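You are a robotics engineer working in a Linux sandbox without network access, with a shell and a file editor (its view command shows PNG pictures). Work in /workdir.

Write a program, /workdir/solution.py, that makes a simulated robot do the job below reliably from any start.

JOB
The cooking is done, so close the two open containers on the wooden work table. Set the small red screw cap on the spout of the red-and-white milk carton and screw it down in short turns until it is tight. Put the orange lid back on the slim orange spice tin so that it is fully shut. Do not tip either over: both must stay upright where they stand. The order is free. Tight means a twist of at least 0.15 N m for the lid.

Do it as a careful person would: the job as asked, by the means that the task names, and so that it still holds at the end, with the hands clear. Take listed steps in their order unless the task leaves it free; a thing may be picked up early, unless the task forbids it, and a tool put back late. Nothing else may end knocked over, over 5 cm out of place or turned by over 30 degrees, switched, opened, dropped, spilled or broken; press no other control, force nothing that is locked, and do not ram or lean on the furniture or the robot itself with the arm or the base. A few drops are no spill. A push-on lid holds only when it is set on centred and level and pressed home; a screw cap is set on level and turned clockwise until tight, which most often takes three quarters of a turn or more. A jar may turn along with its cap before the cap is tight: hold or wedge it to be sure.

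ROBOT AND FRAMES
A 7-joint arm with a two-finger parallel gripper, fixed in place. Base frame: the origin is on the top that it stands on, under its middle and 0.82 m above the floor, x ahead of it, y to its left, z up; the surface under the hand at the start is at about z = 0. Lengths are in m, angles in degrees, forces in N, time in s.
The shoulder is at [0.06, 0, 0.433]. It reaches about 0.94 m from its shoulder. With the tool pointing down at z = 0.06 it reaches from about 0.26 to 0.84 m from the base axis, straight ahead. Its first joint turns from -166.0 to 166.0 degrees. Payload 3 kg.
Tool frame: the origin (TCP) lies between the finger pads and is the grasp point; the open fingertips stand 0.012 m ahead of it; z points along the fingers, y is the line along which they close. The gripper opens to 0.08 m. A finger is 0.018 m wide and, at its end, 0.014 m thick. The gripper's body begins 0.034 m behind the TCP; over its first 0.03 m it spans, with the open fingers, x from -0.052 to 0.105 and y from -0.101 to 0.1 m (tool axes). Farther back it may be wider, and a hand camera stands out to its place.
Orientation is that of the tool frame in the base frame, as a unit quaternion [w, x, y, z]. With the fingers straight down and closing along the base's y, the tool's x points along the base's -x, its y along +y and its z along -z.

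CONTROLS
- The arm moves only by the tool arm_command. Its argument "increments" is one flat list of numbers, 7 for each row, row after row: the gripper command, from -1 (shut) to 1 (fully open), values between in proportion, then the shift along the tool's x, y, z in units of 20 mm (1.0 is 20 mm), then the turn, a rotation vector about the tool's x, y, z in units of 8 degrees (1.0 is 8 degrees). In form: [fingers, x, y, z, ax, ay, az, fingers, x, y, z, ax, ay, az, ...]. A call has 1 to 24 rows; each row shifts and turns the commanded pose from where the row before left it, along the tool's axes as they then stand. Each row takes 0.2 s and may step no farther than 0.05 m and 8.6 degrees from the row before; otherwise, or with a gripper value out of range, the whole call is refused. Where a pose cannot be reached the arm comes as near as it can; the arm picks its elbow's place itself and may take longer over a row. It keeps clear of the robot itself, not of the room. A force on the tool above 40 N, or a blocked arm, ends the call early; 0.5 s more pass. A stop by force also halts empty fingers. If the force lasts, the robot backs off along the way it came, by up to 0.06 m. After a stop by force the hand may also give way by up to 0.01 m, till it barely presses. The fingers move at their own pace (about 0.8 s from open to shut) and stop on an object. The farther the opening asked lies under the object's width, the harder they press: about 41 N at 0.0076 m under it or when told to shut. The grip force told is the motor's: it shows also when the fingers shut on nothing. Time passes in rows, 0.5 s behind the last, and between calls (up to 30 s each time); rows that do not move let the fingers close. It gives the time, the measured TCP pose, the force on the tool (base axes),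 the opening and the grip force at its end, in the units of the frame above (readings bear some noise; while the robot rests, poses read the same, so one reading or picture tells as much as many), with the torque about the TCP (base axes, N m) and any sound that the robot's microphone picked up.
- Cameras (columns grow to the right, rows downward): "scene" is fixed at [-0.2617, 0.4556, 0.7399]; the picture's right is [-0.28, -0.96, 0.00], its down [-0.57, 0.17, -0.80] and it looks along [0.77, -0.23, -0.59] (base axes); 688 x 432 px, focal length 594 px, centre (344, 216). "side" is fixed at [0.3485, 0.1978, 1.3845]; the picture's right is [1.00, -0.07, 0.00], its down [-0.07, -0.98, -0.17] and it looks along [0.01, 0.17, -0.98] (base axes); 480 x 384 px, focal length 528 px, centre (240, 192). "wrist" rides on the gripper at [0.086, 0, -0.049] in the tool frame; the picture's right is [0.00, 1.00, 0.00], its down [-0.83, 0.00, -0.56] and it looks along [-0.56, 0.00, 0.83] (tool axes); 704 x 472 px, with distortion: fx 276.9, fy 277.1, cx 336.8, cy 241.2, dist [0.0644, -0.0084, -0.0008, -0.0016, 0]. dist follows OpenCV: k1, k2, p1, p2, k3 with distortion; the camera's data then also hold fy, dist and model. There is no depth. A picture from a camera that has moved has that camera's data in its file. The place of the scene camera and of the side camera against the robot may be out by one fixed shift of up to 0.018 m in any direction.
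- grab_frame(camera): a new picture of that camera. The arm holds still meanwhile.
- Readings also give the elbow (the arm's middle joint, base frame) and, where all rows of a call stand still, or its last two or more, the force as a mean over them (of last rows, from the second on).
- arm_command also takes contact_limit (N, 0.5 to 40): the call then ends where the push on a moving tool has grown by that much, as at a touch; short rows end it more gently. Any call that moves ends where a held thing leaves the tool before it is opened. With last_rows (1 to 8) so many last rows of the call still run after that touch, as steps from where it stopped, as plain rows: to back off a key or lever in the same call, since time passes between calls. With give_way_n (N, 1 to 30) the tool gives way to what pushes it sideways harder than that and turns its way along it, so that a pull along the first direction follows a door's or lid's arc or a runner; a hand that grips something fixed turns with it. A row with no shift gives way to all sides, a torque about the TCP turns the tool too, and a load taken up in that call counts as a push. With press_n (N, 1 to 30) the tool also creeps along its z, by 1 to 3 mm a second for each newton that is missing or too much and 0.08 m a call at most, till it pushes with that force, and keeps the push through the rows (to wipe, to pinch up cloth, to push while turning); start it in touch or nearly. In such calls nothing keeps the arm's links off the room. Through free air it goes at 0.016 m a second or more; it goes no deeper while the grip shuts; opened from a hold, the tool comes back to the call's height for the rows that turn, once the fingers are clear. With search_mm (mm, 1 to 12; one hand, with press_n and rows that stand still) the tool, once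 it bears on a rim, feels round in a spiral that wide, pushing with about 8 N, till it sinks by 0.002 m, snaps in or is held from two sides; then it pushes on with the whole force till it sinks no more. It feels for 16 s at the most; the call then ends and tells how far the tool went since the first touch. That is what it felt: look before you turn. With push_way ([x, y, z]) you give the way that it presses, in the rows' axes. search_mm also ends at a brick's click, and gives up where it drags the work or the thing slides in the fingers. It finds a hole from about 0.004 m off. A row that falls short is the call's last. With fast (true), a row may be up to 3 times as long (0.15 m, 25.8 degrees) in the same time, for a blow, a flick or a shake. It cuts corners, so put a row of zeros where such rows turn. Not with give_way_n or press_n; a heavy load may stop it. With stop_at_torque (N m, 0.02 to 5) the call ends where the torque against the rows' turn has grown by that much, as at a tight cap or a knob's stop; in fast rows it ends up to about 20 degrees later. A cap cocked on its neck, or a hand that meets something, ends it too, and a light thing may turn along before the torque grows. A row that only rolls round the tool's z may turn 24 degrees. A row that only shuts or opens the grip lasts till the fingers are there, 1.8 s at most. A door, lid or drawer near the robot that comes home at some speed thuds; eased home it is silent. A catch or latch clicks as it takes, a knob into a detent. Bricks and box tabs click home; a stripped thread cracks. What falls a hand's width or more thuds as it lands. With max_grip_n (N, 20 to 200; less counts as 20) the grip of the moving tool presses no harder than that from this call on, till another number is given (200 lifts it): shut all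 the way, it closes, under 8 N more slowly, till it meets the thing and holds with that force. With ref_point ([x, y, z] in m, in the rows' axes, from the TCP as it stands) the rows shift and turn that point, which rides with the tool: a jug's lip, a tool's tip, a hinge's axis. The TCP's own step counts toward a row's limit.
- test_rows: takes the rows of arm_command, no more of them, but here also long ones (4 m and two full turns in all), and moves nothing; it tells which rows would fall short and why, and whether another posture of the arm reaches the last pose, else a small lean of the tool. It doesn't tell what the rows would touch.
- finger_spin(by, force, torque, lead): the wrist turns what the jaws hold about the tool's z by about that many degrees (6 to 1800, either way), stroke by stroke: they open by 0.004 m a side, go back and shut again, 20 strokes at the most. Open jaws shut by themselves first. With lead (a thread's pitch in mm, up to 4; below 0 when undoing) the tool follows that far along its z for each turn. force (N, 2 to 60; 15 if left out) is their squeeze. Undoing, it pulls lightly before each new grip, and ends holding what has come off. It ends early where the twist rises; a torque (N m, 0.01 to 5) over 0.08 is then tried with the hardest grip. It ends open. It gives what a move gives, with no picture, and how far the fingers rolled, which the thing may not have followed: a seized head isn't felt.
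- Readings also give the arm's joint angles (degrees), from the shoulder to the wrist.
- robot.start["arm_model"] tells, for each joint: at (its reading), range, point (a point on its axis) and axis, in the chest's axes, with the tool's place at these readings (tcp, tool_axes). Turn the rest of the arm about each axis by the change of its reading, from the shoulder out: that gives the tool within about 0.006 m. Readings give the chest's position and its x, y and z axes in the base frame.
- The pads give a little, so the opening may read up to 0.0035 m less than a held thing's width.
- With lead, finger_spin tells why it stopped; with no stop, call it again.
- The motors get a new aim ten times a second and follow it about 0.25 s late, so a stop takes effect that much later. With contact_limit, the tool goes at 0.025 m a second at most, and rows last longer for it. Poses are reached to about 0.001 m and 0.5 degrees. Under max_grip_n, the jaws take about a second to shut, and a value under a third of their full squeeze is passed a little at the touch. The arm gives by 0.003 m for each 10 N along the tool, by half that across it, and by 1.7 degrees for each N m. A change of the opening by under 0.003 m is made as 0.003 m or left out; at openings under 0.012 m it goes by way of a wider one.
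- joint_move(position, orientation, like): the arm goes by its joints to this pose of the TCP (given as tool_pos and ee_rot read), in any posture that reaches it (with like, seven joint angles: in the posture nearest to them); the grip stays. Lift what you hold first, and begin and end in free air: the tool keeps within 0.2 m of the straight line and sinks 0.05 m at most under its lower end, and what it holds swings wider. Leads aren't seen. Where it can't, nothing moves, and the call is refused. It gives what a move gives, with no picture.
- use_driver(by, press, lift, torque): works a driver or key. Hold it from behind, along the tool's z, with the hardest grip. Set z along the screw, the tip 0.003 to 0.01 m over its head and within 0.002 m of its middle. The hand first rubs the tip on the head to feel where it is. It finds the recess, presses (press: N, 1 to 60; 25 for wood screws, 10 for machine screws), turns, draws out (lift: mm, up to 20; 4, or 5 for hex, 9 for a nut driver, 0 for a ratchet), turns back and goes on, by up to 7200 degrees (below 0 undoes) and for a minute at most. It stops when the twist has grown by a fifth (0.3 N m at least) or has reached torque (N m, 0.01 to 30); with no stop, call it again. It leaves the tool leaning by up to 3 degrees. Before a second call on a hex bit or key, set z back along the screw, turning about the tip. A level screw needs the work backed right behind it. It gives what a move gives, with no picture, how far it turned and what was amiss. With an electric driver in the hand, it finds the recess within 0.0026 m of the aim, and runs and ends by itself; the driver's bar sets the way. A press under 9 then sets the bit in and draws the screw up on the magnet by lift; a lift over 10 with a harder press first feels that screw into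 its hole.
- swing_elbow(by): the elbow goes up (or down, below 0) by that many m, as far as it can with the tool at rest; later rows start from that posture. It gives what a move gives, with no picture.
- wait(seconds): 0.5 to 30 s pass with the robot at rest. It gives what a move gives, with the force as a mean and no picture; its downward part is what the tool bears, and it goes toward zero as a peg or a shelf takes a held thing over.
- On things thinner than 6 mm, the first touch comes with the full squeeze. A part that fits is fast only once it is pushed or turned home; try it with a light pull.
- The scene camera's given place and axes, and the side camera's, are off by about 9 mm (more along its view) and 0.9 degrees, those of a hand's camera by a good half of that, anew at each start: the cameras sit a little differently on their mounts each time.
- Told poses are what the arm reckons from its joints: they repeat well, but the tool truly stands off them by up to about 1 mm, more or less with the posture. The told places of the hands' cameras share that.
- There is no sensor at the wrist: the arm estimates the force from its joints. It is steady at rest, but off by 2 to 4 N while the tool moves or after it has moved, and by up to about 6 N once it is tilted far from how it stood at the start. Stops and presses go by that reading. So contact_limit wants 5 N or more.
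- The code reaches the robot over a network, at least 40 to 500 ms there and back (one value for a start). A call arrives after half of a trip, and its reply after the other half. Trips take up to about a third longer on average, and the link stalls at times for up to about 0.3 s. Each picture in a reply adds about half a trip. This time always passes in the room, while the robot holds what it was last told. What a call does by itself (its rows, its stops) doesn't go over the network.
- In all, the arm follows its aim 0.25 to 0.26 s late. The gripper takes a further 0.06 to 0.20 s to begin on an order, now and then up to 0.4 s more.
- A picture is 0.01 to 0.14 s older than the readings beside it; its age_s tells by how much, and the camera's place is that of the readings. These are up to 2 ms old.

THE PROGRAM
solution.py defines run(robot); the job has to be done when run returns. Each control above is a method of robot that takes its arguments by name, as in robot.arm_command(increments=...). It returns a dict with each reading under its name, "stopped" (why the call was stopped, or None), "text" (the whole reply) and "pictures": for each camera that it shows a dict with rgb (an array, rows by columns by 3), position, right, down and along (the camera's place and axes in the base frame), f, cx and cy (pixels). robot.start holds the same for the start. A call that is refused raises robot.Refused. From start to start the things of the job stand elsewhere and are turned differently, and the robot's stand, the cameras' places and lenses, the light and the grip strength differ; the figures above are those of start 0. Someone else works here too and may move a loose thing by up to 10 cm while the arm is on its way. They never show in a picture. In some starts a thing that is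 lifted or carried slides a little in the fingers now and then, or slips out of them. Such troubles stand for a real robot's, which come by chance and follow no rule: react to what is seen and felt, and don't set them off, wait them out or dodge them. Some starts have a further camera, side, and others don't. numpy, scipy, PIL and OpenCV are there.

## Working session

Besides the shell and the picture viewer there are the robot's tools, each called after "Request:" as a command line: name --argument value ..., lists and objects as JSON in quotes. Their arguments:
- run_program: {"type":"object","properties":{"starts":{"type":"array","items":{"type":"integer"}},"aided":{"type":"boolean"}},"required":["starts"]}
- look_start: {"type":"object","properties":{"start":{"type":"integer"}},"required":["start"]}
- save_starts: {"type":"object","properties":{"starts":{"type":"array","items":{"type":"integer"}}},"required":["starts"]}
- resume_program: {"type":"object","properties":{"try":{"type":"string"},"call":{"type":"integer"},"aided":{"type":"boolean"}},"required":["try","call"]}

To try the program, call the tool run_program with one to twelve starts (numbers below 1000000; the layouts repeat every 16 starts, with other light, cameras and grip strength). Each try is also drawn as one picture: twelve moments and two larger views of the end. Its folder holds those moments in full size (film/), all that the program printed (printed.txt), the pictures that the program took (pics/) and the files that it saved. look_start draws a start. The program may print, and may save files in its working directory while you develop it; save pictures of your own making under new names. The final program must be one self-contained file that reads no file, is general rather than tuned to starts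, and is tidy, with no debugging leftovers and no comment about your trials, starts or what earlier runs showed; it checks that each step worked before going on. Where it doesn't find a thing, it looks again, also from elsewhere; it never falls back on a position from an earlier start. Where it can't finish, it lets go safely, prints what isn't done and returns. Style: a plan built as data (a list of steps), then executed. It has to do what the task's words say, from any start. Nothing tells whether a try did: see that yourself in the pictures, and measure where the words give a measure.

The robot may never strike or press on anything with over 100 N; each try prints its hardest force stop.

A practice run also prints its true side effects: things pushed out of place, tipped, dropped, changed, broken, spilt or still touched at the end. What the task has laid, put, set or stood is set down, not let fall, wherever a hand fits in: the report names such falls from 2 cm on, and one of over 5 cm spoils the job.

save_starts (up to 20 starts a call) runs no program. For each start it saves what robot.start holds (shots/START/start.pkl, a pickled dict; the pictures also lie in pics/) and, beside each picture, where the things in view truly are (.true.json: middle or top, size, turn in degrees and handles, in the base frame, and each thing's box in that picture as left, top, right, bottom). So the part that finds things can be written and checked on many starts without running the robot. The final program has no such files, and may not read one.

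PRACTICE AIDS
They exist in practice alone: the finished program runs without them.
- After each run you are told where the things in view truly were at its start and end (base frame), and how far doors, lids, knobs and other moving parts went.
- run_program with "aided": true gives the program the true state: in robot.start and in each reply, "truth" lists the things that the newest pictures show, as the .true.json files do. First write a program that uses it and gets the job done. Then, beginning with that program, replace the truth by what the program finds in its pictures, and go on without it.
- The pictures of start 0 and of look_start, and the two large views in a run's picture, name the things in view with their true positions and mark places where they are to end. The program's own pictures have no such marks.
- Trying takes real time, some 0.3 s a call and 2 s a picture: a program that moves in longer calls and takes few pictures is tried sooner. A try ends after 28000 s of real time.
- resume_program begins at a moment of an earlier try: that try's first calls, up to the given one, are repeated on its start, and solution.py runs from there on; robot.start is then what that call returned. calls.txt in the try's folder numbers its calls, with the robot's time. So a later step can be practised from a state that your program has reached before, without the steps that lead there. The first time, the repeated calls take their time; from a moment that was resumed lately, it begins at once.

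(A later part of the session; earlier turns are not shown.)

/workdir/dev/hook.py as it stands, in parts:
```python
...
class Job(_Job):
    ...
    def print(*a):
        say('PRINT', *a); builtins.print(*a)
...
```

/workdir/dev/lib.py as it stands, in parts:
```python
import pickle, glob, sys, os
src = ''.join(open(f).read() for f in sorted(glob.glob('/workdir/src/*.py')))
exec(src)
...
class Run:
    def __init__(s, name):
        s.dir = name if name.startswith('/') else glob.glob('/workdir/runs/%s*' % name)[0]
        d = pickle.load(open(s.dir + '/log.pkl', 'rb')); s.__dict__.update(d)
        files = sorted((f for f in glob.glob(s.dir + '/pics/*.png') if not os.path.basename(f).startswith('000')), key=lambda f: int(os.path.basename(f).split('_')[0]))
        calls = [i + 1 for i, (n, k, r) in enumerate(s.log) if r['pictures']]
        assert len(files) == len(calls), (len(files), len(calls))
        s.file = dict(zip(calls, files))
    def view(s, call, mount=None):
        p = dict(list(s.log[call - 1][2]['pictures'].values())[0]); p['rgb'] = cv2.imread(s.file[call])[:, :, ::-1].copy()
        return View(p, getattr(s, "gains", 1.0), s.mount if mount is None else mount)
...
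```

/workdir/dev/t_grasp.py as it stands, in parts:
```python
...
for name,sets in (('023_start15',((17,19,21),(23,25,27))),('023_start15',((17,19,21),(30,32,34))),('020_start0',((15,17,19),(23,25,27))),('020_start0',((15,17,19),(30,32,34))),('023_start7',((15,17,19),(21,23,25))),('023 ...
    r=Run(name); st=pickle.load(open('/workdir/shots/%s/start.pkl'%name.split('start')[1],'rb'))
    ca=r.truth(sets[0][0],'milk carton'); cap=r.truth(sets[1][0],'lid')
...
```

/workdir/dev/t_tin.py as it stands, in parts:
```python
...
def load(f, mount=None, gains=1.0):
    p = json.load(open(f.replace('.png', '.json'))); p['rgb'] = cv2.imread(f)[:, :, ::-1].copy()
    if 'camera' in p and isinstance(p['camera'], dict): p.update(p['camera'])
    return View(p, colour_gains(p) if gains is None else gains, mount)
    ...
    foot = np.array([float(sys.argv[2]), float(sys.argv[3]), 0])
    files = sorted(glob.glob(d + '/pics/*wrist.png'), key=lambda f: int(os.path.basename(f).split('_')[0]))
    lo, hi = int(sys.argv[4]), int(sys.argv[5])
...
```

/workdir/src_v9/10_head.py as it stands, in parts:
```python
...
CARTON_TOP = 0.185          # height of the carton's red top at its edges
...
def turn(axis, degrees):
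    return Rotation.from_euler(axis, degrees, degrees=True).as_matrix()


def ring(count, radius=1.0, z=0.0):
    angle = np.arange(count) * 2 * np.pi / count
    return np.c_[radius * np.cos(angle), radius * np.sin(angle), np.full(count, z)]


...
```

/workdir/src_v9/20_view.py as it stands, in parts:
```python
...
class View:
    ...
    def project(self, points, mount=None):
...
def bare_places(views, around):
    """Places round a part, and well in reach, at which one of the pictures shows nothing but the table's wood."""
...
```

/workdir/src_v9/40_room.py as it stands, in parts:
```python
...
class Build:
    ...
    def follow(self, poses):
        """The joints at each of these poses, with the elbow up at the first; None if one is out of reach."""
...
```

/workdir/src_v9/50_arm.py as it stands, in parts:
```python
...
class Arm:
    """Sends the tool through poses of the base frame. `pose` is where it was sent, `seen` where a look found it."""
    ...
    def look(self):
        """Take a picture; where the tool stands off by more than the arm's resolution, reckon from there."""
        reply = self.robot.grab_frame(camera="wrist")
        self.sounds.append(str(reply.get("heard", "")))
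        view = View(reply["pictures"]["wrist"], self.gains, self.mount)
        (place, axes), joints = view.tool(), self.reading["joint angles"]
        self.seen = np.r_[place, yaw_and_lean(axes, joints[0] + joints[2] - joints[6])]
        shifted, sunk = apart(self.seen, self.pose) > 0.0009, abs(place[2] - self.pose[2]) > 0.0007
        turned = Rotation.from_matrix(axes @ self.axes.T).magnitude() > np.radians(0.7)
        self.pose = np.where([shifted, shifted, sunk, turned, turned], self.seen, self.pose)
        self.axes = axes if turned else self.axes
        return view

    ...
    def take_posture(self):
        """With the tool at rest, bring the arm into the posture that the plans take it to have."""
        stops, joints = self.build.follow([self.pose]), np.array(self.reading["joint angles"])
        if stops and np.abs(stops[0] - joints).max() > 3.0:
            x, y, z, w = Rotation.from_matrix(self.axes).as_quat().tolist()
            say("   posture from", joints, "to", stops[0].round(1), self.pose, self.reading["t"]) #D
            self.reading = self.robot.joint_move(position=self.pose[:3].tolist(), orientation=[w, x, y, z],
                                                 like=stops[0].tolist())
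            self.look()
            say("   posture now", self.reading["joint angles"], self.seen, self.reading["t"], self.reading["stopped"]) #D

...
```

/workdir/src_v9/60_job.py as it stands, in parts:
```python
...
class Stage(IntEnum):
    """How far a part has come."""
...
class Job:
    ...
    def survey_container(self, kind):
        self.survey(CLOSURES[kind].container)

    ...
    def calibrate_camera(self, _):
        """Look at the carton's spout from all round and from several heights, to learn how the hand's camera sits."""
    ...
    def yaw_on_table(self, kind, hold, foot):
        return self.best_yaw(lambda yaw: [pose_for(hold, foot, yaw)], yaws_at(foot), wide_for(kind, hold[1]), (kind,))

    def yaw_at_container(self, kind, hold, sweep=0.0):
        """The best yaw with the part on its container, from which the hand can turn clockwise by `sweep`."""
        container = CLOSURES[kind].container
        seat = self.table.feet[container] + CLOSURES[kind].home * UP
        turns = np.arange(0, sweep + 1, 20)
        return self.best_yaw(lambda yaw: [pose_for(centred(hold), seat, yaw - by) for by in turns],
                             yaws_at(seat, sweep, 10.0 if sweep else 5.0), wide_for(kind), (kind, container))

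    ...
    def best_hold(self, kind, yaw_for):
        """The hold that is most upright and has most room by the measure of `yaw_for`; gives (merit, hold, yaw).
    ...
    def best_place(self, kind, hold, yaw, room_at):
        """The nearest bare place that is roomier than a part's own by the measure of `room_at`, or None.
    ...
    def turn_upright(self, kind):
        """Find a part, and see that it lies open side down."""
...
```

View /workdir/v/a.png

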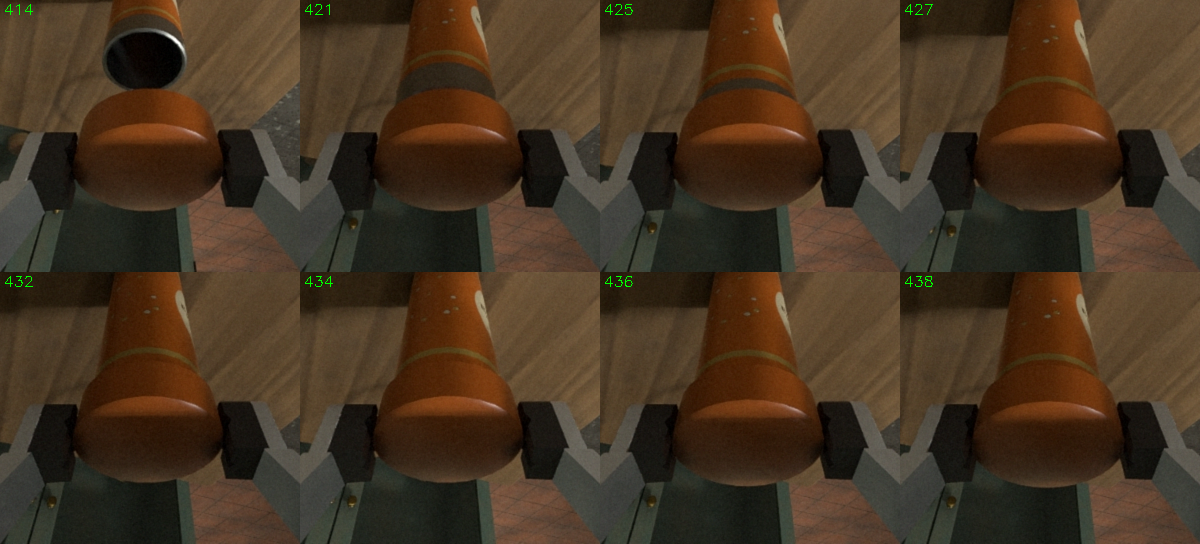

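```bash
cd /workdir && cat > solution.py <<'EOF'
def run(robot):
    def show(r):
        print({k: v for k, v in r.items() if k in ("t", "heard", "mean force", "wrist_force", "tool_pos", "gripper_width", "gripper_force")})
        for t in r.get("truth", []):
            if "cinnamon" in t["name"]: print("   ", {k: v for k, v in t.items() if k not in ("box", "size")})
    print(robot.start["text"][:600])
    show(robot.start)
    show(robot.grab_frame(camera="wrist"))
    for i in range(4):
        show(robot.arm_command(increments=[-1, 0, 0, 0.085, 0, 0, 0] + [-1, 0, 0, 0, 0, 0, 0] * 2))
    show(robot.grab_frame(camera="wrist"))
    show(robot.arm_command(increments=[-1, 0, 0, -0.2, 0, 0, 0] * 6))
    show(robot.grab_frame(camera="wrist"))
EOF
grep -E "press|lowered|HEARD snap" runs/053_start2126/dbg.txt runs/053_start2000/dbg.txt runs/041_start58/dbg.txt | cut -c1-200 | grep -v "STEP"
```

```text
runs/053_start2126/dbg.txt:[60]    lowered [ 0.0005 -0.0001  0.1934] [-0.9, -3.1, 2.7] part [0.561, 0.489, 0.199] tilt 0 cont [0.561, 0.488] yaw 49.0 tilt 0 rel 70.0 [44.2, 42.1, 0.2, 90.3, -0.5, 47.7
runs/053_start2126/dbg.txt:[422]    lowered [-0.0003 -0.      0.0974] [-1.5, -2.2, 1.2] part [0.53, 0.595, 0.104] tilt 0 cont [0.531, 0.595] yaw 88.0 tilt 0 rel -34.0 [56.8, 62.8, -2.5, 68.6, -23.6, 4
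runs/053_start2126/dbg.txt:[430]    HEARD snap
runs/053_start2126/dbg.txt:[439]     press [  0.5289   0.5967   0.1115 -26.5111  19.994 ] 19.02 part [0.531, 0.596, 0.103] tilt 0 cont [0.531, 0.596] yaw 88.0 tilt 0 rel -34.0
runs/053_start2000/dbg.txt:[78]    lowered [0.0002 0.0008 0.1985] [0.2, 2.6, 2.4] part [0.312, 0.222, 0.204] tilt 0 cont [0.311, 0.219] yaw -156.0 tilt 0 rel -69.0 [38.1, -6.6, 3.4, 167.8, 1.0, 19.1, 
runs/053_start2000/dbg.txt:[92]    lowered [0.0014 0.0017 0.1985] [1.1, 0.7, 3.1] part [0.313, 0.223, 0.203] tilt 1 cont [0.311, 0.219] yaw -156.0 tilt 0 rel -69.0 [36.7, -6.5, 4.9, 167.8, 0.8, 18.8, 
runs/053_start2000/dbg.txt:[106]    lowered [-0.0006 -0.0019  0.1941] [1.6, -0.4, 1.3] part [0.312, 0.219, 0.199] tilt 0 cont [0.311, 0.219] yaw -156.0 tilt 0 rel -70.0 [36.0, -5.9, 5.5, 168.2, 1.8, 1
runs/053_start2000/dbg.txt:[398]    lowered [0.     0.0004 0.097 ] [1.3, 1.5, 4.5] part [0.445, 0.582, 0.104] tilt 0 cont [0.445, 0.582] yaw -165.0 tilt 0 rel -54.0 [55.3, 52.4, 1.4, 88.1, -1.3, 39.4,
runs/053_start2000/dbg.txt:[406]    HEARD snap
runs/053_start2000/dbg.txt:[415]     press [ 0.4444  0.5821  0.106  82.653   0.6952] 17.53 part [0.445, 0.582, 0.103] tilt 0 cont [0.445, 0.582] yaw -166.0 tilt 0 rel -54.0
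runs/041_start58/dbg.txt:[112]    lowered [-0.0007 -0.0005  0.1941] [1.5, -1.7, 1.4] part [0.334, 0.202, 0.199] tilt 0 cont [0.333, 0.202] yaw 4.0 tilt 0 rel 123.0 [36.7, -4.5, -0.3, 166.8, -0.4, 18.0
runs/041_start58/dbg.txt:[346]    lowered [0.0006 0.0001 0.0968] [1.3, -0.4, 2.1] part [0.615, 0.515, 0.104] tilt 0 cont [0.615, 0.515] yaw -111.0 tilt 0 rel -100.0 [43.9, 64.3, -1.6, 64.8, 1.8, 51.1,
runs/041_start58/dbg.txt:[354]    HEARD snap
runs/041_start58/dbg.txt:[363]     press [ 0.6151  0.5161  0.1085 70.227   0.7314] 16.189999999999998 part [0.615, 0.515, 0.103] tilt 0 cont [0.615, 0.515] yaw -113.0 tilt 0 rel -100.0
```

Request:
resume_program --try "055_start298" --call 388 --aided true

```text
start 298: the program ran to its end; ended at 465 s after 8 calls; force stops 0; side effects: tin/cap is still touched; picture: runs/056_start298/film.png
truly, at the start (base frame, m): milk carton middle [0.334, 0.202, 0.099], turned 4.0 degrees; cinnamon tin middle [0.615, 0.515, 0.054], turned -111.0 degrees; coffee mill wheel middle [0.669, -0.047, 0.183], turned to 0.0 degrees (shut 0.0, open 360.0); unshelled almond middle [0.416, 0.034, 0.015], turned -131.0 degrees; unshelled almond middle [0.453, 0.069, 0.015], turned -135.0 degrees; unshelled almond middle [0.393, 0.059, 0.015], turned -145.0 degrees; unshelled almond middle [0.425, 0.095, 0.015], turned -137.0 degrees; unshelled almond middle [0.384, -0.001, 0.015], turned -143.0 degrees; unshelled almond middle [0.36, 0.026, 0.015], turned -143.0 degrees; unshelled almond middle [0.367, 0.083, 0.015], turned -131.0 degrees; almond basket middle [0.392, 0.06, 0.015], turned -135.0 degrees; unshelled almond middle [0.401, 0.117, 0.015], turned -131.0 degrees; unshelled almond middle [0.335, 0.052, 0.015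], turned -126.0 degrees; almond cracker lever middle [0.563, -0.309, 0.231], turned to -0.0 degrees (shut 0.0, open 80.0); glazed bowl middle [0.506, 0.202, 0.025], turned -42.0 degrees; small clay dish middle [0.262, -0.035, 0.015], turned 135.0 degrees
truly, at the end (base frame, m): milk carton middle [0.334, 0.198, 0.099], turned 2.0 degrees; cinnamon tin middle [0.615, 0.515, 0.054], turned -112.0 degrees; cinnamon tin lid middle [0.614, 0.514, 0.121], turned 146.0 degrees; chocolate box middle [0.725, 0.421, 0.05], turned -127.0 degrees; noodle box middle [0.817, 0.499, 0.06], turned -141.0 degrees; green-banded coffee cup middle [0.609, 0.275, 0.029], turned 165.0 degrees; brass weight middle [0.849, 0.304, 0.018], turned -135.0 degrees; brass weight middle [0.824, 0.279, 0.014], turned -135.0 degrees; brass weight middle [0.88, 0.336, 0.022], turned -135.0 degrees; glazed bowl middle [0.506, 0.202, 0.025], turned -42.0 degrees; brass weight middle [0.919, 0.375, 0.03], turned -135.0 degrees; brass weight middle [0.965, 0.421, 0.038], turned -135.0 degrees; lid middle [0.334, 0.198, 0.196], turned -149.0 degrees
truly, parts that move: coffee mill wheel turns from 0 (shut) to 360 (open) degrees: 0 at the start, 0 to 0 on the way, 0 at the end; almond cracker lever turns from 0 (shut) to 80 (open) degrees: -0 at the start, -0 to -0 on the way, -0 at the end
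 0, 'foot_top_z': [0.097, 0.111]}
{'t': 457.8, 'tool_pos': [0.6148, 0.5148, 0.1102], 'wrist_force': [0.5, -1.9, 5.1], 'mean force': [0.55, -1.91, 5.02], 'gripper_width': 0.048, 'gripper_force': 25.3}
    {'name': 'cinnamon tin', 'centre': [0.615, 0.515, 0.054], 'yaw': -111.0, 'tilt': 0, 'foot_top_z': [0.0, 0.107]}
    {'name': 'cinnamon tin lid', 'centre': [0.615, 0.515, 0.104], 'yaw': 151.0, 'tilt': 0, 'foot_top_z': [0.097, 0.111]}
{'t': 459.2, 'tool_pos': [0.6155, 0.5151, 0.11], 'wrist_force': [0.0, -2.3, 8.1], 'mean force': [-0.24, -2.41, 8.28], 'gripper_width': 0.048, 'gripper_force': 26.6}
    {'name': 'cinnamon tin', 'centre': [0.615, 0.515, 0.054], 'yaw': -111.0, 'tilt': 0, 'foot_top_z': [0.0, 0.107]}
    {'name': 'cinnamon tin lid', 'centre': [0.616, 0.515, 0.104], 'yaw': 150.0, 'tilt': 0, 'foot_top_z': [0.097, 0.111]}
{'t': 460.6, 'tool_pos': [0.6157, 0.5153, 0.1083], 'wrist_force': [-0.1, -1.0, 8.2], 'mean force': [0.03, -1.4, 8.35], 'gripper_width': 0.0475, 'gripper_force': 24.3}
    {'name': 'cinnamon tin', 'centre': [0.615, 0.515, 0.054], 'yaw': -112.0, 'tilt': 0, 'foot_top_z': [0.0, 0.107]}
    {'name': 'cinnamon tin lid', 'centre': [0.616, 0.515, 0.104], 'yaw': 146.0, 'tilt': 0, 'foot_top_z': [0.097, 0.111]}
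{'t': 462.0, 'tool_pos': [0.6159, 0.5156, 0.1082], 'wrist_force': [-0.7, -2.2, 10.8], 'mean force': [-0.66, -2.41, 10.51], 'gripper_width': 0.0475, 'gripper_force': 24.3}
    {'name': 'cinnamon tin', 'centre': [0.615, 0.515, 0.054], 'yaw': -112.0, 'tilt': 0, 'foot_top_z': [0.0, 0.107]}
    {'name': 'cinnamon tin lid', 'centre': [0.616, 0.515, 0.104], 'yaw': 146.0, 'tilt': 0, 'foot_top_z': [0.097, 0.111]}
{}
    {'name': 'cinnamon tin', 'centre': [0.615, 0.515, 0.054], 'yaw': -112.0, 'tilt': 0, 'foot_top_z': [0.0, 0.107]}
    {'name': 'cinnamon tin lid', 'centre': [0.616, 0.515, 0.104], 'yaw': 146.0, 'tilt': 0, 'foot_top_z': [0.097, 0.111]}
{'t': 464.5, 'tool_pos': [0.6143, 0.514, 0.1251], 'wrist_force': [2.4, -1.5, -1.2], 'gripper_width': 0.0475, 'gripper_force': 24.3}
    {'name': 'cinnamon tin', 'centre': [0.615, 0.515, 0.054], 'yaw': -112.0, 'tilt': 0, 'foot_top_z': [0.0, 0.107]}
    {'name': 'cinnamon tin lid', 'centre': [0.614, 0.514, 0.121], 'yaw': 146.0, 'tilt': 0, 'foot_top_z': [0.114, 0.128]}
{}
    {'name': 'cinnamon tin', 'centre': [0.615, 0.515, 0.054], 'yaw': -112.0, 'tilt': 0, 'foot_top_z': [0.0, 0.107]}
    {'name': 'cinnamon tin lid', 'centre': [0.614, 0.514, 0.121], 'yaw': 146.0, 'tilt': 0, 'foot_top_z': [0.114, 0.128]}
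```

```bash
cd /workdir && cat > solution.py <<'EOF'
def run(robot):
    def show(r):
        print({k: v for k, v in r.items() if k in ("t", "heard", "mean force", "tool_pos", "gripper_width", "gripper_force")},
              [(t["centre"], t["yaw"], t["tilt"]) for t in r.get("truth", []) if "cinnamon" in t["name"]])
    show(robot.start)
    show(robot.arm_command(increments=[-1, 0, 0, 0, 0, 0, 0] * 3))
    show(robot.grab_frame(camera="wrist"))
    for i in range(3):
        show(robot.arm_command(increments=[-1, 0, 0, 0.085, 0, 0, 0] + [-1, 0, 0, 0, 0, 0, 0] * 2))
    show(robot.grab_frame(camera="wrist"))
    show(robot.arm_command(increments=[-1, 0, 0, -0.2, 0, 0, 0] * 8))
    show(robot.grab_frame(camera="wrist"))
EOF
```

```text
(no output)
```

Request:
resume_program --try "055_start298" --call 404 --aided true

```text
start 298: the program ran to its end; ended at 480 s after 8 calls; force stops 0; side effects: tin/cap is still touched; picture: runs/057_start298/film.png
truly, at the start (base frame, m): milk carton middle [0.334, 0.202, 0.099], turned 4.0 degrees; cinnamon tin middle [0.615, 0.515, 0.054], turned -111.0 degrees; coffee mill wheel middle [0.669, -0.047, 0.183], turned to 0.0 degrees (shut 0.0, open 360.0); unshelled almond middle [0.416, 0.034, 0.015], turned -131.0 degrees; unshelled almond middle [0.453, 0.069, 0.015], turned -135.0 degrees; unshelled almond middle [0.393, 0.059, 0.015], turned -145.0 degrees; unshelled almond middle [0.425, 0.095, 0.015], turned -137.0 degrees; unshelled almond middle [0.384, -0.001, 0.015], turned -143.0 degrees; unshelled almond middle [0.36, 0.026, 0.015], turned -143.0 degrees; unshelled almond middle [0.367, 0.083, 0.015], turned -131.0 degrees; almond basket middle [0.392, 0.06, 0.015], turned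 -135.0 degrees; unshelled almond middle [0.401, 0.117, 0.015], turned -131.0 degrees; unshelled almond middle [0.335, 0.052, 0.015], turned -126.0 degrees; almond cracker lever middle [0.563, -0.309, 0.231], turned to -0.0 degrees (shut 0.0, open 80.0); glazed bowl middle [0.506, 0.202, 0.025], turned -42.0 degrees; small clay dish middle [0.262, -0.035, 0.015], turned 135.0 degrees
truly, at the end (base frame, m): milk carton middle [0.334, 0.198, 0.099], turned 2.0 degrees; cinnamon tin middle [0.613, 0.512, 0.072], turned -113.0 degrees; cinnamon tin lid middle [0.613, 0.512, 0.122], turned 146.0 degrees; chocolate box middle [0.725, 0.421, 0.05], turned -127.0 degrees; noodle box middle [0.817, 0.499, 0.06], turned -141.0 degrees; green-banded coffee cup middle [0.609, 0.275, 0.029], turned 165.0 degrees; brass weight middle [0.849, 0.304, 0.018], turned -135.0 degrees; brass weight middle [0.824, 0.279, 0.014], turned -135.0 degrees; brass weight middle [0.88, 0.336, 0.022], turned -135.0 degrees; glazed bowl middle [0.506, 0.202, 0.025], turned -42.0 degrees; brass weight middle [0.919, 0.375, 0.03], turned -135.0 degrees; brass weight middle [0.965, 0.421, 0.038], turned -135.0 degrees; lid middle [0.334, 0.198, 0.196], turned -149.0 degrees
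truly, parts that move: coffee mill wheel turns from 0 (shut) to 360 (open) degrees: 0 at the start, 0 to 0 on the way, 0 at the end; almond cracker lever turns from 0 (shut) to 80 (open) degrees: -0 at the start, -0 to -0 on the way, -0 at the end
{'t': 470.9, 'tool_pos': [0.6151, 0.5151, 0.1072], 'mean force': [2.22, 0.4, 11.86], 'gripper_width': 0.0475, 'gripper_force': 24.4} [([0.615, 0.515, 0.054], -113.0, 0), ([0.615, 0.515, 0.103], 146.0, 0)]
{'t': 472.3, 'tool_pos': [0.6151, 0.515, 0.1072], 'mean force': [2.14, 0.2, 11.96], 'gripper_width': 0.0475, 'gripper_force': 24.5} [([0.615, 0.515, 0.053], -113.0, 0), ([0.615, 0.515, 0.103], 146.0, 0)]
{} [([0.615, 0.515, 0.053], -113.0, 0), ([0.615, 0.515, 0.103], 146.0, 0)]
{'t': 474.2, 'tool_pos': [0.615, 0.5151, 0.1072], 'mean force': [2.46, -1.2, 13.8], 'gripper_width': 0.0475, 'gripper_force': 24.9} [([0.615, 0.515, 0.053], -113.0, 0), ([0.615, 0.515, 0.103], 146.0, 0)]
{'t': 475.6, 'tool_pos': [0.6153, 0.5152, 0.1072], 'mean force': [0.31, -1.85, 17.36], 'gripper_width': 0.0475, 'gripper_force': 24.4} [([0.615, 0.515, 0.053], -113.0, 0), ([0.615, 0.515, 0.103], 146.0, 0)]
{'t': 477.0, 'tool_pos': [0.6151, 0.5152, 0.1071], 'mean force': [1.33, -2.59, 19.36], 'gripper_width': 0.0475, 'gripper_force': 24.0} [([0.615, 0.515, 0.053], -113.0, 0), ([0.615, 0.515, 0.103], 146.0, 0)]
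{} [([0.615, 0.515, 0.053], -113.0, 0), ([0.615, 0.515, 0.103], 146.0, 0)]
{'t': 479.9, 'tool_pos': [0.6129, 0.5124, 0.1258], 'gripper_width': 0.0475, 'gripper_force': 24.5} [([0.613, 0.512, 0.072], -113.0, 0), ([0.613, 0.512, 0.122], 146.0, 0)]
{} [([0.613, 0.512, 0.072], -113.0, 0), ([0.613, 0.512, 0.122], 146.0, 0)]
```

```bash
cd /workdir && cat > /tmp/g.py <<'EOF'
import pickle,glob,collections
c=collections.Counter(); ex={}
for d in sorted(glob.glob('runs/*/log.pkl')):
    try: L=pickle.load(open(d,'rb'))['log']
    except Exception as e: continue
    n=0
    for name,k,r in L:
        h='snap' in str(r.get('heard','')); t='snap' in r.get('text','')
        if h or t: c[name,h,t]+=1; ex[name]=r['text'][-200:]; n+=1
        if r.get('heard'): c['any',name]+=1
        if name=='grab_frame': ex['gf']=(list(r), r['text'][:300])
    txt=open(d.replace('log.pkl','dbg.txt')).read()
    if n==0 and 'STEP press the lid' in txt: print('no snap',d, txt.count('does not snap'))
print(c); print(ex)
EOF
python /tmp/g.py; grep -n -A8 "def holds\|def let_go\|def held_foot\|def take" src/60_job.py | head -70
```

```text
no snap runs/034_start40/log.pkl 1
no snap runs/034_start44/log.pkl 0
no snap runs/034_start45/log.pkl 0
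Counter({('any', 'arm_command'): 157, ('arm_command', True, True): 108})
{'gf': (['stopped', 'text', 'taken', 'truth', 'pictures'], 'taken'), 'arm_command': ".266, 0.4959]\njoints allow a turn about the tool's z of: [30.0, -320.0]\nchest position: [0.0, -0.0001, 0.4331]\nchest axes: [[1.0, 0.0, 0.0002], [0.0, 1.0, 0.0002], [-0.0002, -0.0002, 1.0]]\nheard: snap"}
324:    def holds(self, kind):
325-        return self.arm.opening == 0 and abs(self.arm.reading["gripper_width"] - 2 * SHAPES[kind].radius) < 0.004
326-
327:    def held_foot(self):
328-        return self.arm.seen[:3] + tool_axes(*self.arm.seen[3:]) @ self.hold[:3]
329-
330:    def take(self, kind):
331-        width = self.arm.grip(0.0)
332-        say("   grip", width, self.arm.reading["gripper_force"]) #D
333-        if not self.holds(kind):
334-            self.lose(kind, self.arm.pose[:3])
335-            raise Trouble(f"the fingers shut to {width:.3f} m, not on the {kind}", Stage.LOOSE)
336-
337:    def let_go(self, kind):
338-        self.arm.grip(wide_for(kind))
339-        self.hold = None
340-
341-    def seize(self, kind, hold, yaw):
342-        """Come down on a part that lies on the table, following it by sight, and grip it."""
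343-        arm, foot = self.arm, self.table.feet[kind]
344-        say("  grasp", hold, yaw) #D
345-        arm.opening = wide_for(kind, hold[1])
```

```bash
cd /workdir && sed -n 286,462p src/60_job.py | grep -v '#D$'; sed -n '/^class Table/,$p' src/40_room.py
```

```text
    def best_place(self, kind, hold, yaw, room_at):
        """The nearest bare place that is roomier than a part's own by the measure of `room_at`, or None.

        Gives it with the yaw for setting the part down, and whether there is a clear way to it along the table.
        """
        foot = self.table.feet[kind]
        best_merit, best = room_at(foot), None
        places = bare_places([views[0] for views in self.overhead.values()], foot)
        for place in sorted(places, key=lambda place: apart(place, foot)):
            cost = 0.02 * apart(place, foot)
            if AMPLE_ROOM - cost <= best_merit:
                break
            if self.table.room(place + ring(12, 0.03, 0.015), besides=(kind,)) < AMPLE_ROOM / 2:
                continue
            merit = room_at(place) - cost
            if merit > best_merit:
                way = line(pose_for(hold, foot, yaw), pose_for(centred(hold), place, yaw), 0.015)
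                slides = apart(place, foot) < 0.17 and self.has_room(way, kind)
                room, last_yaw = (AMPLE_ROOM, yaw) if slides else self.yaw_on_table(kind, centred(hold), place)
                merit -= 0.004 * (not slides)
                if merit > best_merit and room >= 2 * LEAST_ROOM:
                    best_merit, best = merit, (place, last_yaw, slides)
        return best

    def choose_regrip(self, kind, sweeps):
        """The most upright hold on a part that is set on, with the yaws at which its turn begins and ends."""
        for lean in LEANS:
            hold = grasp(kind, lean, max(0.0015, 0.016 - fingertip_depth(lean)))
            for sweep in sweeps:
                room, yaw = self.yaw_at_container(kind, hold, sweep)
                if room >= LEAST_ROOM:
                    return hold, yaw, yaw - sweep
        raise Trouble(f"there is no room for the hand on the {kind}")

    # ------------------------------------------------------------ handling

    def holds(self, kind):
        return self.arm.opening == 0 and abs(self.arm.reading["gripper_width"] - 2 * SHAPES[kind].radius) < 0.004

    def held_foot(self):
        return self.arm.seen[:3] + tool_axes(*self.arm.seen[3:]) @ self.hold[:3]

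    def take(self, kind):
        width = self.arm.grip(0.0)
        if not self.holds(kind):
            self.lose(kind, self.arm.pose[:3])
            raise Trouble(f"the fingers shut to {width:.3f} m, not on the {kind}", Stage.LOOSE)

    def let_go(self, kind):
        self.arm.grip(wide_for(kind))
        self.hold = None

    def seize(self, kind, hold, yaw):
        """Come down on a part that lies on the table, following it by sight, and grip it."""
        arm, foot = self.arm, self.table.feet[kind]
        arm.opening = wide_for(kind, hold[1])
        self.hover_over(pose_for(hold, foot, yaw))
        for height in (0.12, 0.06, 0.022):
            arm.go(raised(pose_for(hold, foot, yaw), height), 0.02)
            foot = self.measure_close(arm.look(), kind)
        arm.go(pose_for(hold, foot, yaw), 0.004, contact_limit=TOUCH + 2)
        self.measure_close(arm.look(), kind)
        self.take(kind)
        view = arm.look()
        place, axes = view.tool()
        self.hold = centred(np.r_[(foot - place) @ axes, arm.seen[4]])
        self.taken_from = self.held_foot() * [1, 1, 0], yaw

    def put_down(self, kind, foot, yaw, way_is_clear=False):
        """Set the part in the fingers on the table; by way of the travel height, unless the way along it is clear."""
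        arm = self.arm
        if way_is_clear:
            arm.go(raised(arm.pose, 0.004))
            arm.go(pose_for(self.hold, foot + 0.004 * UP, yaw), 0.012)
        else:
            arm.travel(pose_for(self.hold, foot + 0.012 * UP, yaw))
        arm.lower(arm.pose[2] - pose_for(self.hold, foot, yaw)[2] + 0.012)
        if self.held_foot()[2] < -0.009:
            raise Trouble(f"there is no table under the {kind}")
        self.let_go(kind)
        self.stage[kind], self.table.feet[kind] = Stage.LOOSE, foot

    def move_part(self, kind, room_at):
        """Move a part to where it has more room by the measure of `room_at`; False if there is no such place."""
        _, hold, yaw = self.best_hold(kind, lambda hold: self.yaw_on_table(kind, hold, self.table.feet[kind]))
        choice = None if hold is None else self.best_place(kind, hold, yaw, room_at)
        if choice:
            self.seize(kind, hold, yaw)
            self.stage[kind] = Stage.HELD
            self.put_down(kind, *choice)
        return bool(choice)

    def turn_over(self, kind, yaw):
        """Tip a part up on its edge, take it anew from the other side while it stands there, and tip it on over."""
        arm, shape = self.arm, SHAPES[kind]
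        self.seize(kind, grasp(kind, TIPS[0][0]), yaw)
        middle = self.held_foot() + shape.height / 2 * UP
        on_edge, lifted = (middle * [1, 1, 0] + height * UP for height in (shape.radius, shape.radius + 0.005))
        arm.go_through(swing(lifted, yaw, TIPS[0], np.linalg.norm(middle - arm.seen[:3])))
        arm.lower(0.012)
        arm.grip(2 * shape.radius + 0.007)
        arm.go_through(swing(on_edge, yaw, (TIPS[0][1], TIPS[1][0]), 0.009))
        arm.grip(0.0)
        if self.holds(kind):
            arm.go_through(swing(lifted, yaw, TIPS[1], 0.009))
            arm.lower(shape.radius)
        self.let_go(kind)

    def turn_upright(self, kind):
        """Find a part, and see that it lies open side down."""
        for _ in range(6):
            foot = self.survey(kind)
            if np.median([hollowness(view, kind, foot) for view in self.overhead[kind]]) < 0.08:
                return
            room, yaw = self.yaw_for_turning_over(kind, foot)
            if room < 0.7 * AMPLE_ROOM and self.move_part(kind, lambda at: self.yaw_for_turning_over(kind, at)[0]):
                continue
            if room < 2 * LEAST_ROOM:
                raise Trouble(f"there is no room to turn the {kind} over")
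            self.turn_over(kind, yaw)
        raise Trouble(f"the {kind} does not come to lie right side up")

    def bring_into_open(self, kind):
        """Where its surroundings would force a slanted, shallow grip on a part, move it away from them."""
        merit, ideal, _ = self.best_hold(kind, lambda hold: self.yaw_at_container(kind, hold))
        if ideal is None:
            raise Trouble(f"there is no room for the hand at the {CLOSURES[kind].container}")
        if self.best_hold(kind, lambda hold: self.yaw_for_carrying(kind, hold))[0] < 0.85 * merit:
            self.move_part(kind, lambda place: self.yaw_on_table(kind, ideal, place)[0])

    def pick_up(self, kind):
        _, hold, yaw = self.best_hold(kind, lambda hold: self.yaw_for_carrying(kind, hold))
        if hold is None:
            raise Trouble(f"there is no room for the hand at the {kind}")
        self.seize(kind, hold, yaw)
        self.stage[kind] = Stage.HELD
        del self.table.feet[kind]
        self.arm.go(at_height(self.arm.pose, TRAVEL), 0.02)
        self.follow_hold(self.arm.look(), kind)

    def follow_hold(self, view, kind):
        """See that the part is still square in the fingers, and how far it has slid down in them."""
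        if not self.holds(kind):
            raise Trouble(f"the {kind} has slipped out")
        rise, agreement = rise_in_fingers(view, kind, self.hold)
        if any(rise_in_fingers(view, kind, self.hold, cant)[1] > max(agreement + 0.25, 0.65) for cant in (-11, 11)):
            raise Trouble(f"the {kind} sits askew in the fingers", Stage.LOOSE)
        if agreement > 0.45 and abs(rise) > 0.0015:
            self.hold = self.hold + np.r_[rise * tool_axes(0.0, self.hold[3])[2], 0.0]

    def hook_on(self, kind, rim, yaw):
        """Bring the part over a rim with one side low, draw that side up to the neck and level it."""
        ahead = tool_axes(yaw, 0.0)[:, 0]
        ways = [[pose_for(self.hold, rim + ahead * np.sign(tilt) * shift + height * UP, yaw, tilt * share)
                 for shift, height, share in HOOK] for tilt in (CLOSURES[kind].tilt, -CLOSURES[kind].tilt)]
        way = min(ways, key=lambda way: (not self.arm.joints_at(*way), abs(way[0][4])))
        self.arm.settle(way[0])
        for pose in way[1:]:
            self.arm.go(pose, 0.001, 2.0)
        self.arm.look()

    def set_on(self, kind):
class Table:
    """What is known to stand on the table."""
    feet: dict = field(default_factory=dict)
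    seen_from: dict = field(default_factory=dict)   # the distance from which each foot was measured
    heading: float = 0.0                            # the carton's turn
    first_heading: float = 0.0                      # and that before the cap went on
    clutter: dict = field(default_factory=dict)     # the points last seen around each thing
    columns: cKDTree = None

    def update(self, kind, foot, camera):
        """Take a new measure of a thing, unless it only confirms one from nearer by; gives whether it was taken."""
        distance = np.linalg.norm(camera - foot - SHAPES[kind].height * UP)
        known = kind in self.feet and apart(foot, self.feet[kind]) < 0.015
        if known and distance > max(self.seen_from[kind], 0.36) + 0.03:
            return False
        self.feet[kind], self.seen_from[kind] = foot * [1, 1, 0], distance
        return True

    def gap_to(self, kind, points):
        shape, offset = SHAPES[kind], points - self.feet[kind] * [1, 1, 0]
        if kind == "carton":
            outside = np.abs(offset @ turn("z", self.heading))[:, :2] - shape.radius - 0.002
            level = np.linalg.norm(np.maximum(outside, 0), axis=1)
        else:
            level = np.maximum(np.linalg.norm(offset[:, :2], axis=1) - shape.radius, 0)
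        return np.hypot(level, np.maximum(offset[:, 2] - shape.height, 0))

    def map_clutter(self, around, points):
        """Keep these points, but for those on the job's own things, as columns that reach down to the table."""
        self.clutter[around] = np.unique(np.round(points / 0.004), axis=0) * 0.004
        for kind in self.feet:
            self.clutter = {key: kept[self.gap_to(kind, kept) > 0.015] for key, kept in self.clutter.items()}
        tops = np.vstack(list(self.clutter.values()))
        stacked = np.vstack([(tops - depth * UP)[tops[:, 2] > depth] for depth in np.arange(0, 0.22, 0.008)])
        self.columns = cKDTree(np.unique(np.round(stacked / 0.004), axis=0) * 0.004) if len(stacked) else None

    def room(self, points, radii=0.0, besides=()):
        """The least gap between balls around these points and the things on the table, up to what is ample."""
        gaps = [self.gap_to(kind, points) for kind in self.feet if kind not in besides]
        if np.any(radii):
            gaps.append(points[:, 2])
        least = min([np.min(gap - radii) for gap in gaps] + [AMPLE_ROOM])
        if least > 0 and self.columns is not None:
            gaps = self.columns.query(points, distance_upper_bound=np.max(radii) + least + 0.002)[0] - 0.002
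            least = min(least, np.min(gaps - radii))
        return least

    def gap_along(self, foot, camera):
        """How near the line of sight to a flat part passes by the carton or the tin."""
        sight = np.linspace(foot + 0.007 * UP, camera, 60)
        return min([self.gap_to(kind, sight).min() for kind in ("carton", "tin") if kind in self.feet], default=1.0)
```

Request:
save_starts --starts '[383]'

```text
shots/383: start.pkl, pics/000_scene.true.json, pics/000_wrist.true.json, pics/000_side.true.json
```

```bash
cd /workdir && cat > dev/replay.py <<'EOF'
"""Replay an unaided try offline from its pictures: python dev/replay.py RUN START"""
import sys, json, pickle, glob, os
src = ''.join(open(f).read() for f in sorted(glob.glob('/workdir/src/*.py')))
exec(src)
np.set_printoptions(precision=4, suppress=True, linewidth=200)
def say(*a): print('[%d]' % R.i, *a) if VERBOSE else None
VERBOSE = True
def err(*a): return ""
def near_truth(*a): return False
def seat_error(*a): return ""
def true_hold(*a): return ""
class Fake:
    Refused = KeyError
    def __init__(s, run, start):
        d = glob.glob('/workdir/runs/%s*' % run)[0]
        s.start = pickle.load(open('/workdir/shots/%s/start.pkl' % start, 'rb'))
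        s.calls = [l.split()[3] for l in open(d + '/calls.txt')]
        s.files = [f for f in sorted(glob.glob(d + '/pics/*wrist.png'), key=lambda f: int(os.path.basename(f).split('_')[0])) if '/000_' not in f]
        s.i = 0; s.k = 0
    def step(s, name):
        assert s.calls[s.i] == name, (s.i, s.calls[s.i], name); s.i += 1
    def grab_frame(s, camera):
        s.step('grab_frame'); f = s.files[s.k]; s.k += 1
        p = json.load(open(f.replace('.png', '.json'))); p['rgb'] = cv2.imread(f)[:, :, ::-1].copy()
        return {'pictures': {'wrist': p}}
    def arm_command(s, **k):
        s.step('arm_command'); a = JOB.arm
        j = a.build.follow([a.pose])
        return dict(s.start, stopped=None, tool_pos=a.pose[:3], **({'joint angles': list(j[0])} if j else {}))
def take_posture(self):
    if R.calls[R.i] == 'joint_move':
        R.step('joint_move'); self.look()
Arm.take_posture = take_posture
def begin(run, start):
    global R, JOB
    R = Fake(run, start); JOB = Job(R); return JOB
EOF
cat > /tmp/h.py <<'EOF'
exec(open('/workdir/dev/replay.py').read())
job=begin('055_start383',383)
VERBOSE=False
job.calibrate_camera('cap'); job.stage['cap']=Stage.CAMERA_READY; job.survey_container('cap')
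for i in range(5):
    job.turn_upright('cap')
    kind='cap'
    VERBOSE=(i==0)
    merit, ideal, _ = job.best_hold(kind, lambda hold: job.yaw_at_container(kind, hold))
    m,hold,yaw=job.best_hold(kind, lambda hold: job.yaw_on_table(kind, hold, job.table.feet[kind]))
    print(R.i,job.table.feet,job.table.heading,ideal,m,hold,yaw, len(bare_places([v[0] for v in job.overhead.values()],job.table.feet[kind])))
    if hold is not None: print(job.best_place(kind,hold,yaw,lambda place: job.yaw_on_table(kind, ideal, place)[0]))
    pickle.dump((job.table.clutter,job.table.feet,job.table.heading),open('/tmp/cl%d.pkl'%i,'wb'))
    if i<4: job.arm.look()
EOF
python /tmp/h.py 2>&1 | tail -30; head -50 runs/055_start383/calls.txt | awk '{printf "%s:%s ", $1, substr($4,1,4)}'; ls runs/055_start383/pics | head -20
```

```text
[28]    lean 0.0 0.0 room 0.02 yaw 66
[28]    lean 25.0 0.023 room 0.0017 yaw 180
[28]    lean 27.0 0.023 room 0.0017 yaw 175
[28]    lean 30.0 0.023 room 0.0021 yaw 215
[28]    lean -45.0 0.023 room 0.0003 yaw 55
28 {'carton': array([0.3172, 0.2335, 0.    ]), 'tin': array([0.5848, 0.5058, 0.    ]), 'lid': array([ 0.4523,  0.4775, -0.    ]), 'cap': array([ 0.3745,  0.2608, -0.    ])} 20.23015440560609 [0.     0.     0.0135 0.    ] 0.0 None None 57
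[35]    recognise carton 0.76 [0.3171 0.2335 0.    ] 0.93 
[35]    recognise tin 0.93 [ 0.5846  0.5063 -0.    ] 0.86 
[35]    recognise cap 0.47 [ 0.3747  0.2608 -0.    ] 0.71 
[35]    recognise lid 0.93 [ 0.4525  0.4777 -0.    ] 0.97 
[35]    hollowness [np.float32(-0.07), np.float32(-0.06), np.float32(-0.09)]
35 {'carton': array([0.3171, 0.2335, 0.    ]), 'tin': array([ 0.5846,  0.5063, -0.    ]), 'lid': array([ 0.4525,  0.4777, -0.    ]), 'cap': array([ 0.3747,  0.2608, -0.    ])} 21.518849213124202 [0.     0.     0.0135 0.    ] 0.0 None None 57
42 {'carton': array([0.317 , 0.2337, 0.    ]), 'tin': array([ 0.5846,  0.5065, -0.    ]), 'lid': array([ 0.4523,  0.4778, -0.    ]), 'cap': array([ 0.3746,  0.2609, -0.    ])} 18.531388592967343 [0.     0.     0.0135 0.    ] 0.0 None None 57
49 {'carton': array([0.3172, 0.2335, 0.    ]), 'tin': array([ 0.5848,  0.5061, -0.    ]), 'lid': array([ 0.4526,  0.4775, -0.    ]), 'cap': array([ 0.3745,  0.2609, -0.    ])} 19.448925040183614 [0.     0.     0.0135 0.    ] 0.0 None None 57
56 {'carton': array([0.3173, 0.2335, 0.    ]), 'tin': array([0.585 , 0.5063, 0.    ]), 'lid': array([ 0.4527,  0.4775, -0.    ]), 'cap': array([ 0.375 ,  0.2608, -0.    ])} 43.65663646267095 [0.     0.     0.0135 0.    ] 0.14507316952370394 [ 0.0028  0.0226  0.0173 30.    ] 224.81270332723273 57
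(array([0.4625, 0.3947, 0.    ]), np.float64(224.81270332723273), True)
1:grab 2:grab 3:arm_ 4:join 5:grab 6:grab 7:arm_ 8:grab 9:arm_ 10:grab 11:arm_ 12:grab 13:arm_ 14:grab 15:arm_ 16:grab 17:arm_ 18:grab 19:arm_ 20:grab 21:arm_ 22:grab 23:arm_ 24:grab 25:arm_ 26:grab 27:arm_ 28:grab 29:grab 30:arm_ 31:grab 32:arm_ 33:grab 34:arm_ 35:grab 36:grab 37:arm_ 38:grab 39:arm_ 40:grab 41:arm_ 42:grab 43:grab 44:arm_ 45:grab 46:arm_ 47:grab 48:arm_ 49:grab 50:grab 000_scene.json
000_scene.png
000_side.json
000_side.png
000_wrist.json
000_wrist.png
001_wrist.json
001_wrist.png
002_wrist.json
002_wrist.png
005_wrist.json
005_wrist.png
007_wrist.json
007_wrist.png
009_wrist.json
009_wrist.png
012_wrist.json
012_wrist.png
014_wrist.json
014_wrist.png
```

```bash
cd /workdir && cat > /tmp/i.py <<'EOF'
exec(open('/workdir/dev/replay.py').read())
job=begin('055_start383',383)
VERBOSE=False
_ch=carton_heading; ims=[]
def carton_heading(view, foot, near=None):
    r=_ch(view,foot,near)
    print(R.i,view.told_place,np.round(r,2),'true-start',np.round(_ch(view,foot,44.0),2))
    im=np.clip(view.rgb[:,:,::-1]*1.2,0,255).astype(np.uint8).copy()
    for h,c in ((r[0],(255,0,255)),(44,(0,255,0))):
        P=view.project(foot+ring(4,0.0345*2**.5,CARTON_TOP)@turn('z',h+45).T)
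        cv2.polylines(im,[P.round().astype(np.int32)],True,c,1)
    ims.append(cv2.resize(im,None,fx=.65,fy=.65,interpolation=cv2.INTER_AREA))
    return r
job.calibrate_camera('cap'); job.stage['cap']=Stage.CAMERA_READY; job.survey_container('cap')
for i in range(2):
    job.turn_upright('cap'); job.arm.look()
ims=ims[:3]
cv2.imwrite('/workdir/v/a.png',np.hstack(ims))
EOF
python /tmp/i.py
```

```text
6 [0.244  0.1803 0.4828] [44.44  0.69] true-start [44.44  0.69]
22 [0.3704 0.1514 0.363 ] [46.98  0.59] true-start [46.98  0.59]
28 [0.4333 0.1811 0.3631] [20.23  0.16] true-start [43.74  0.62]
35 [0.4328 0.182  0.3631] [21.52  0.2 ] true-start [43.69  0.65]
```

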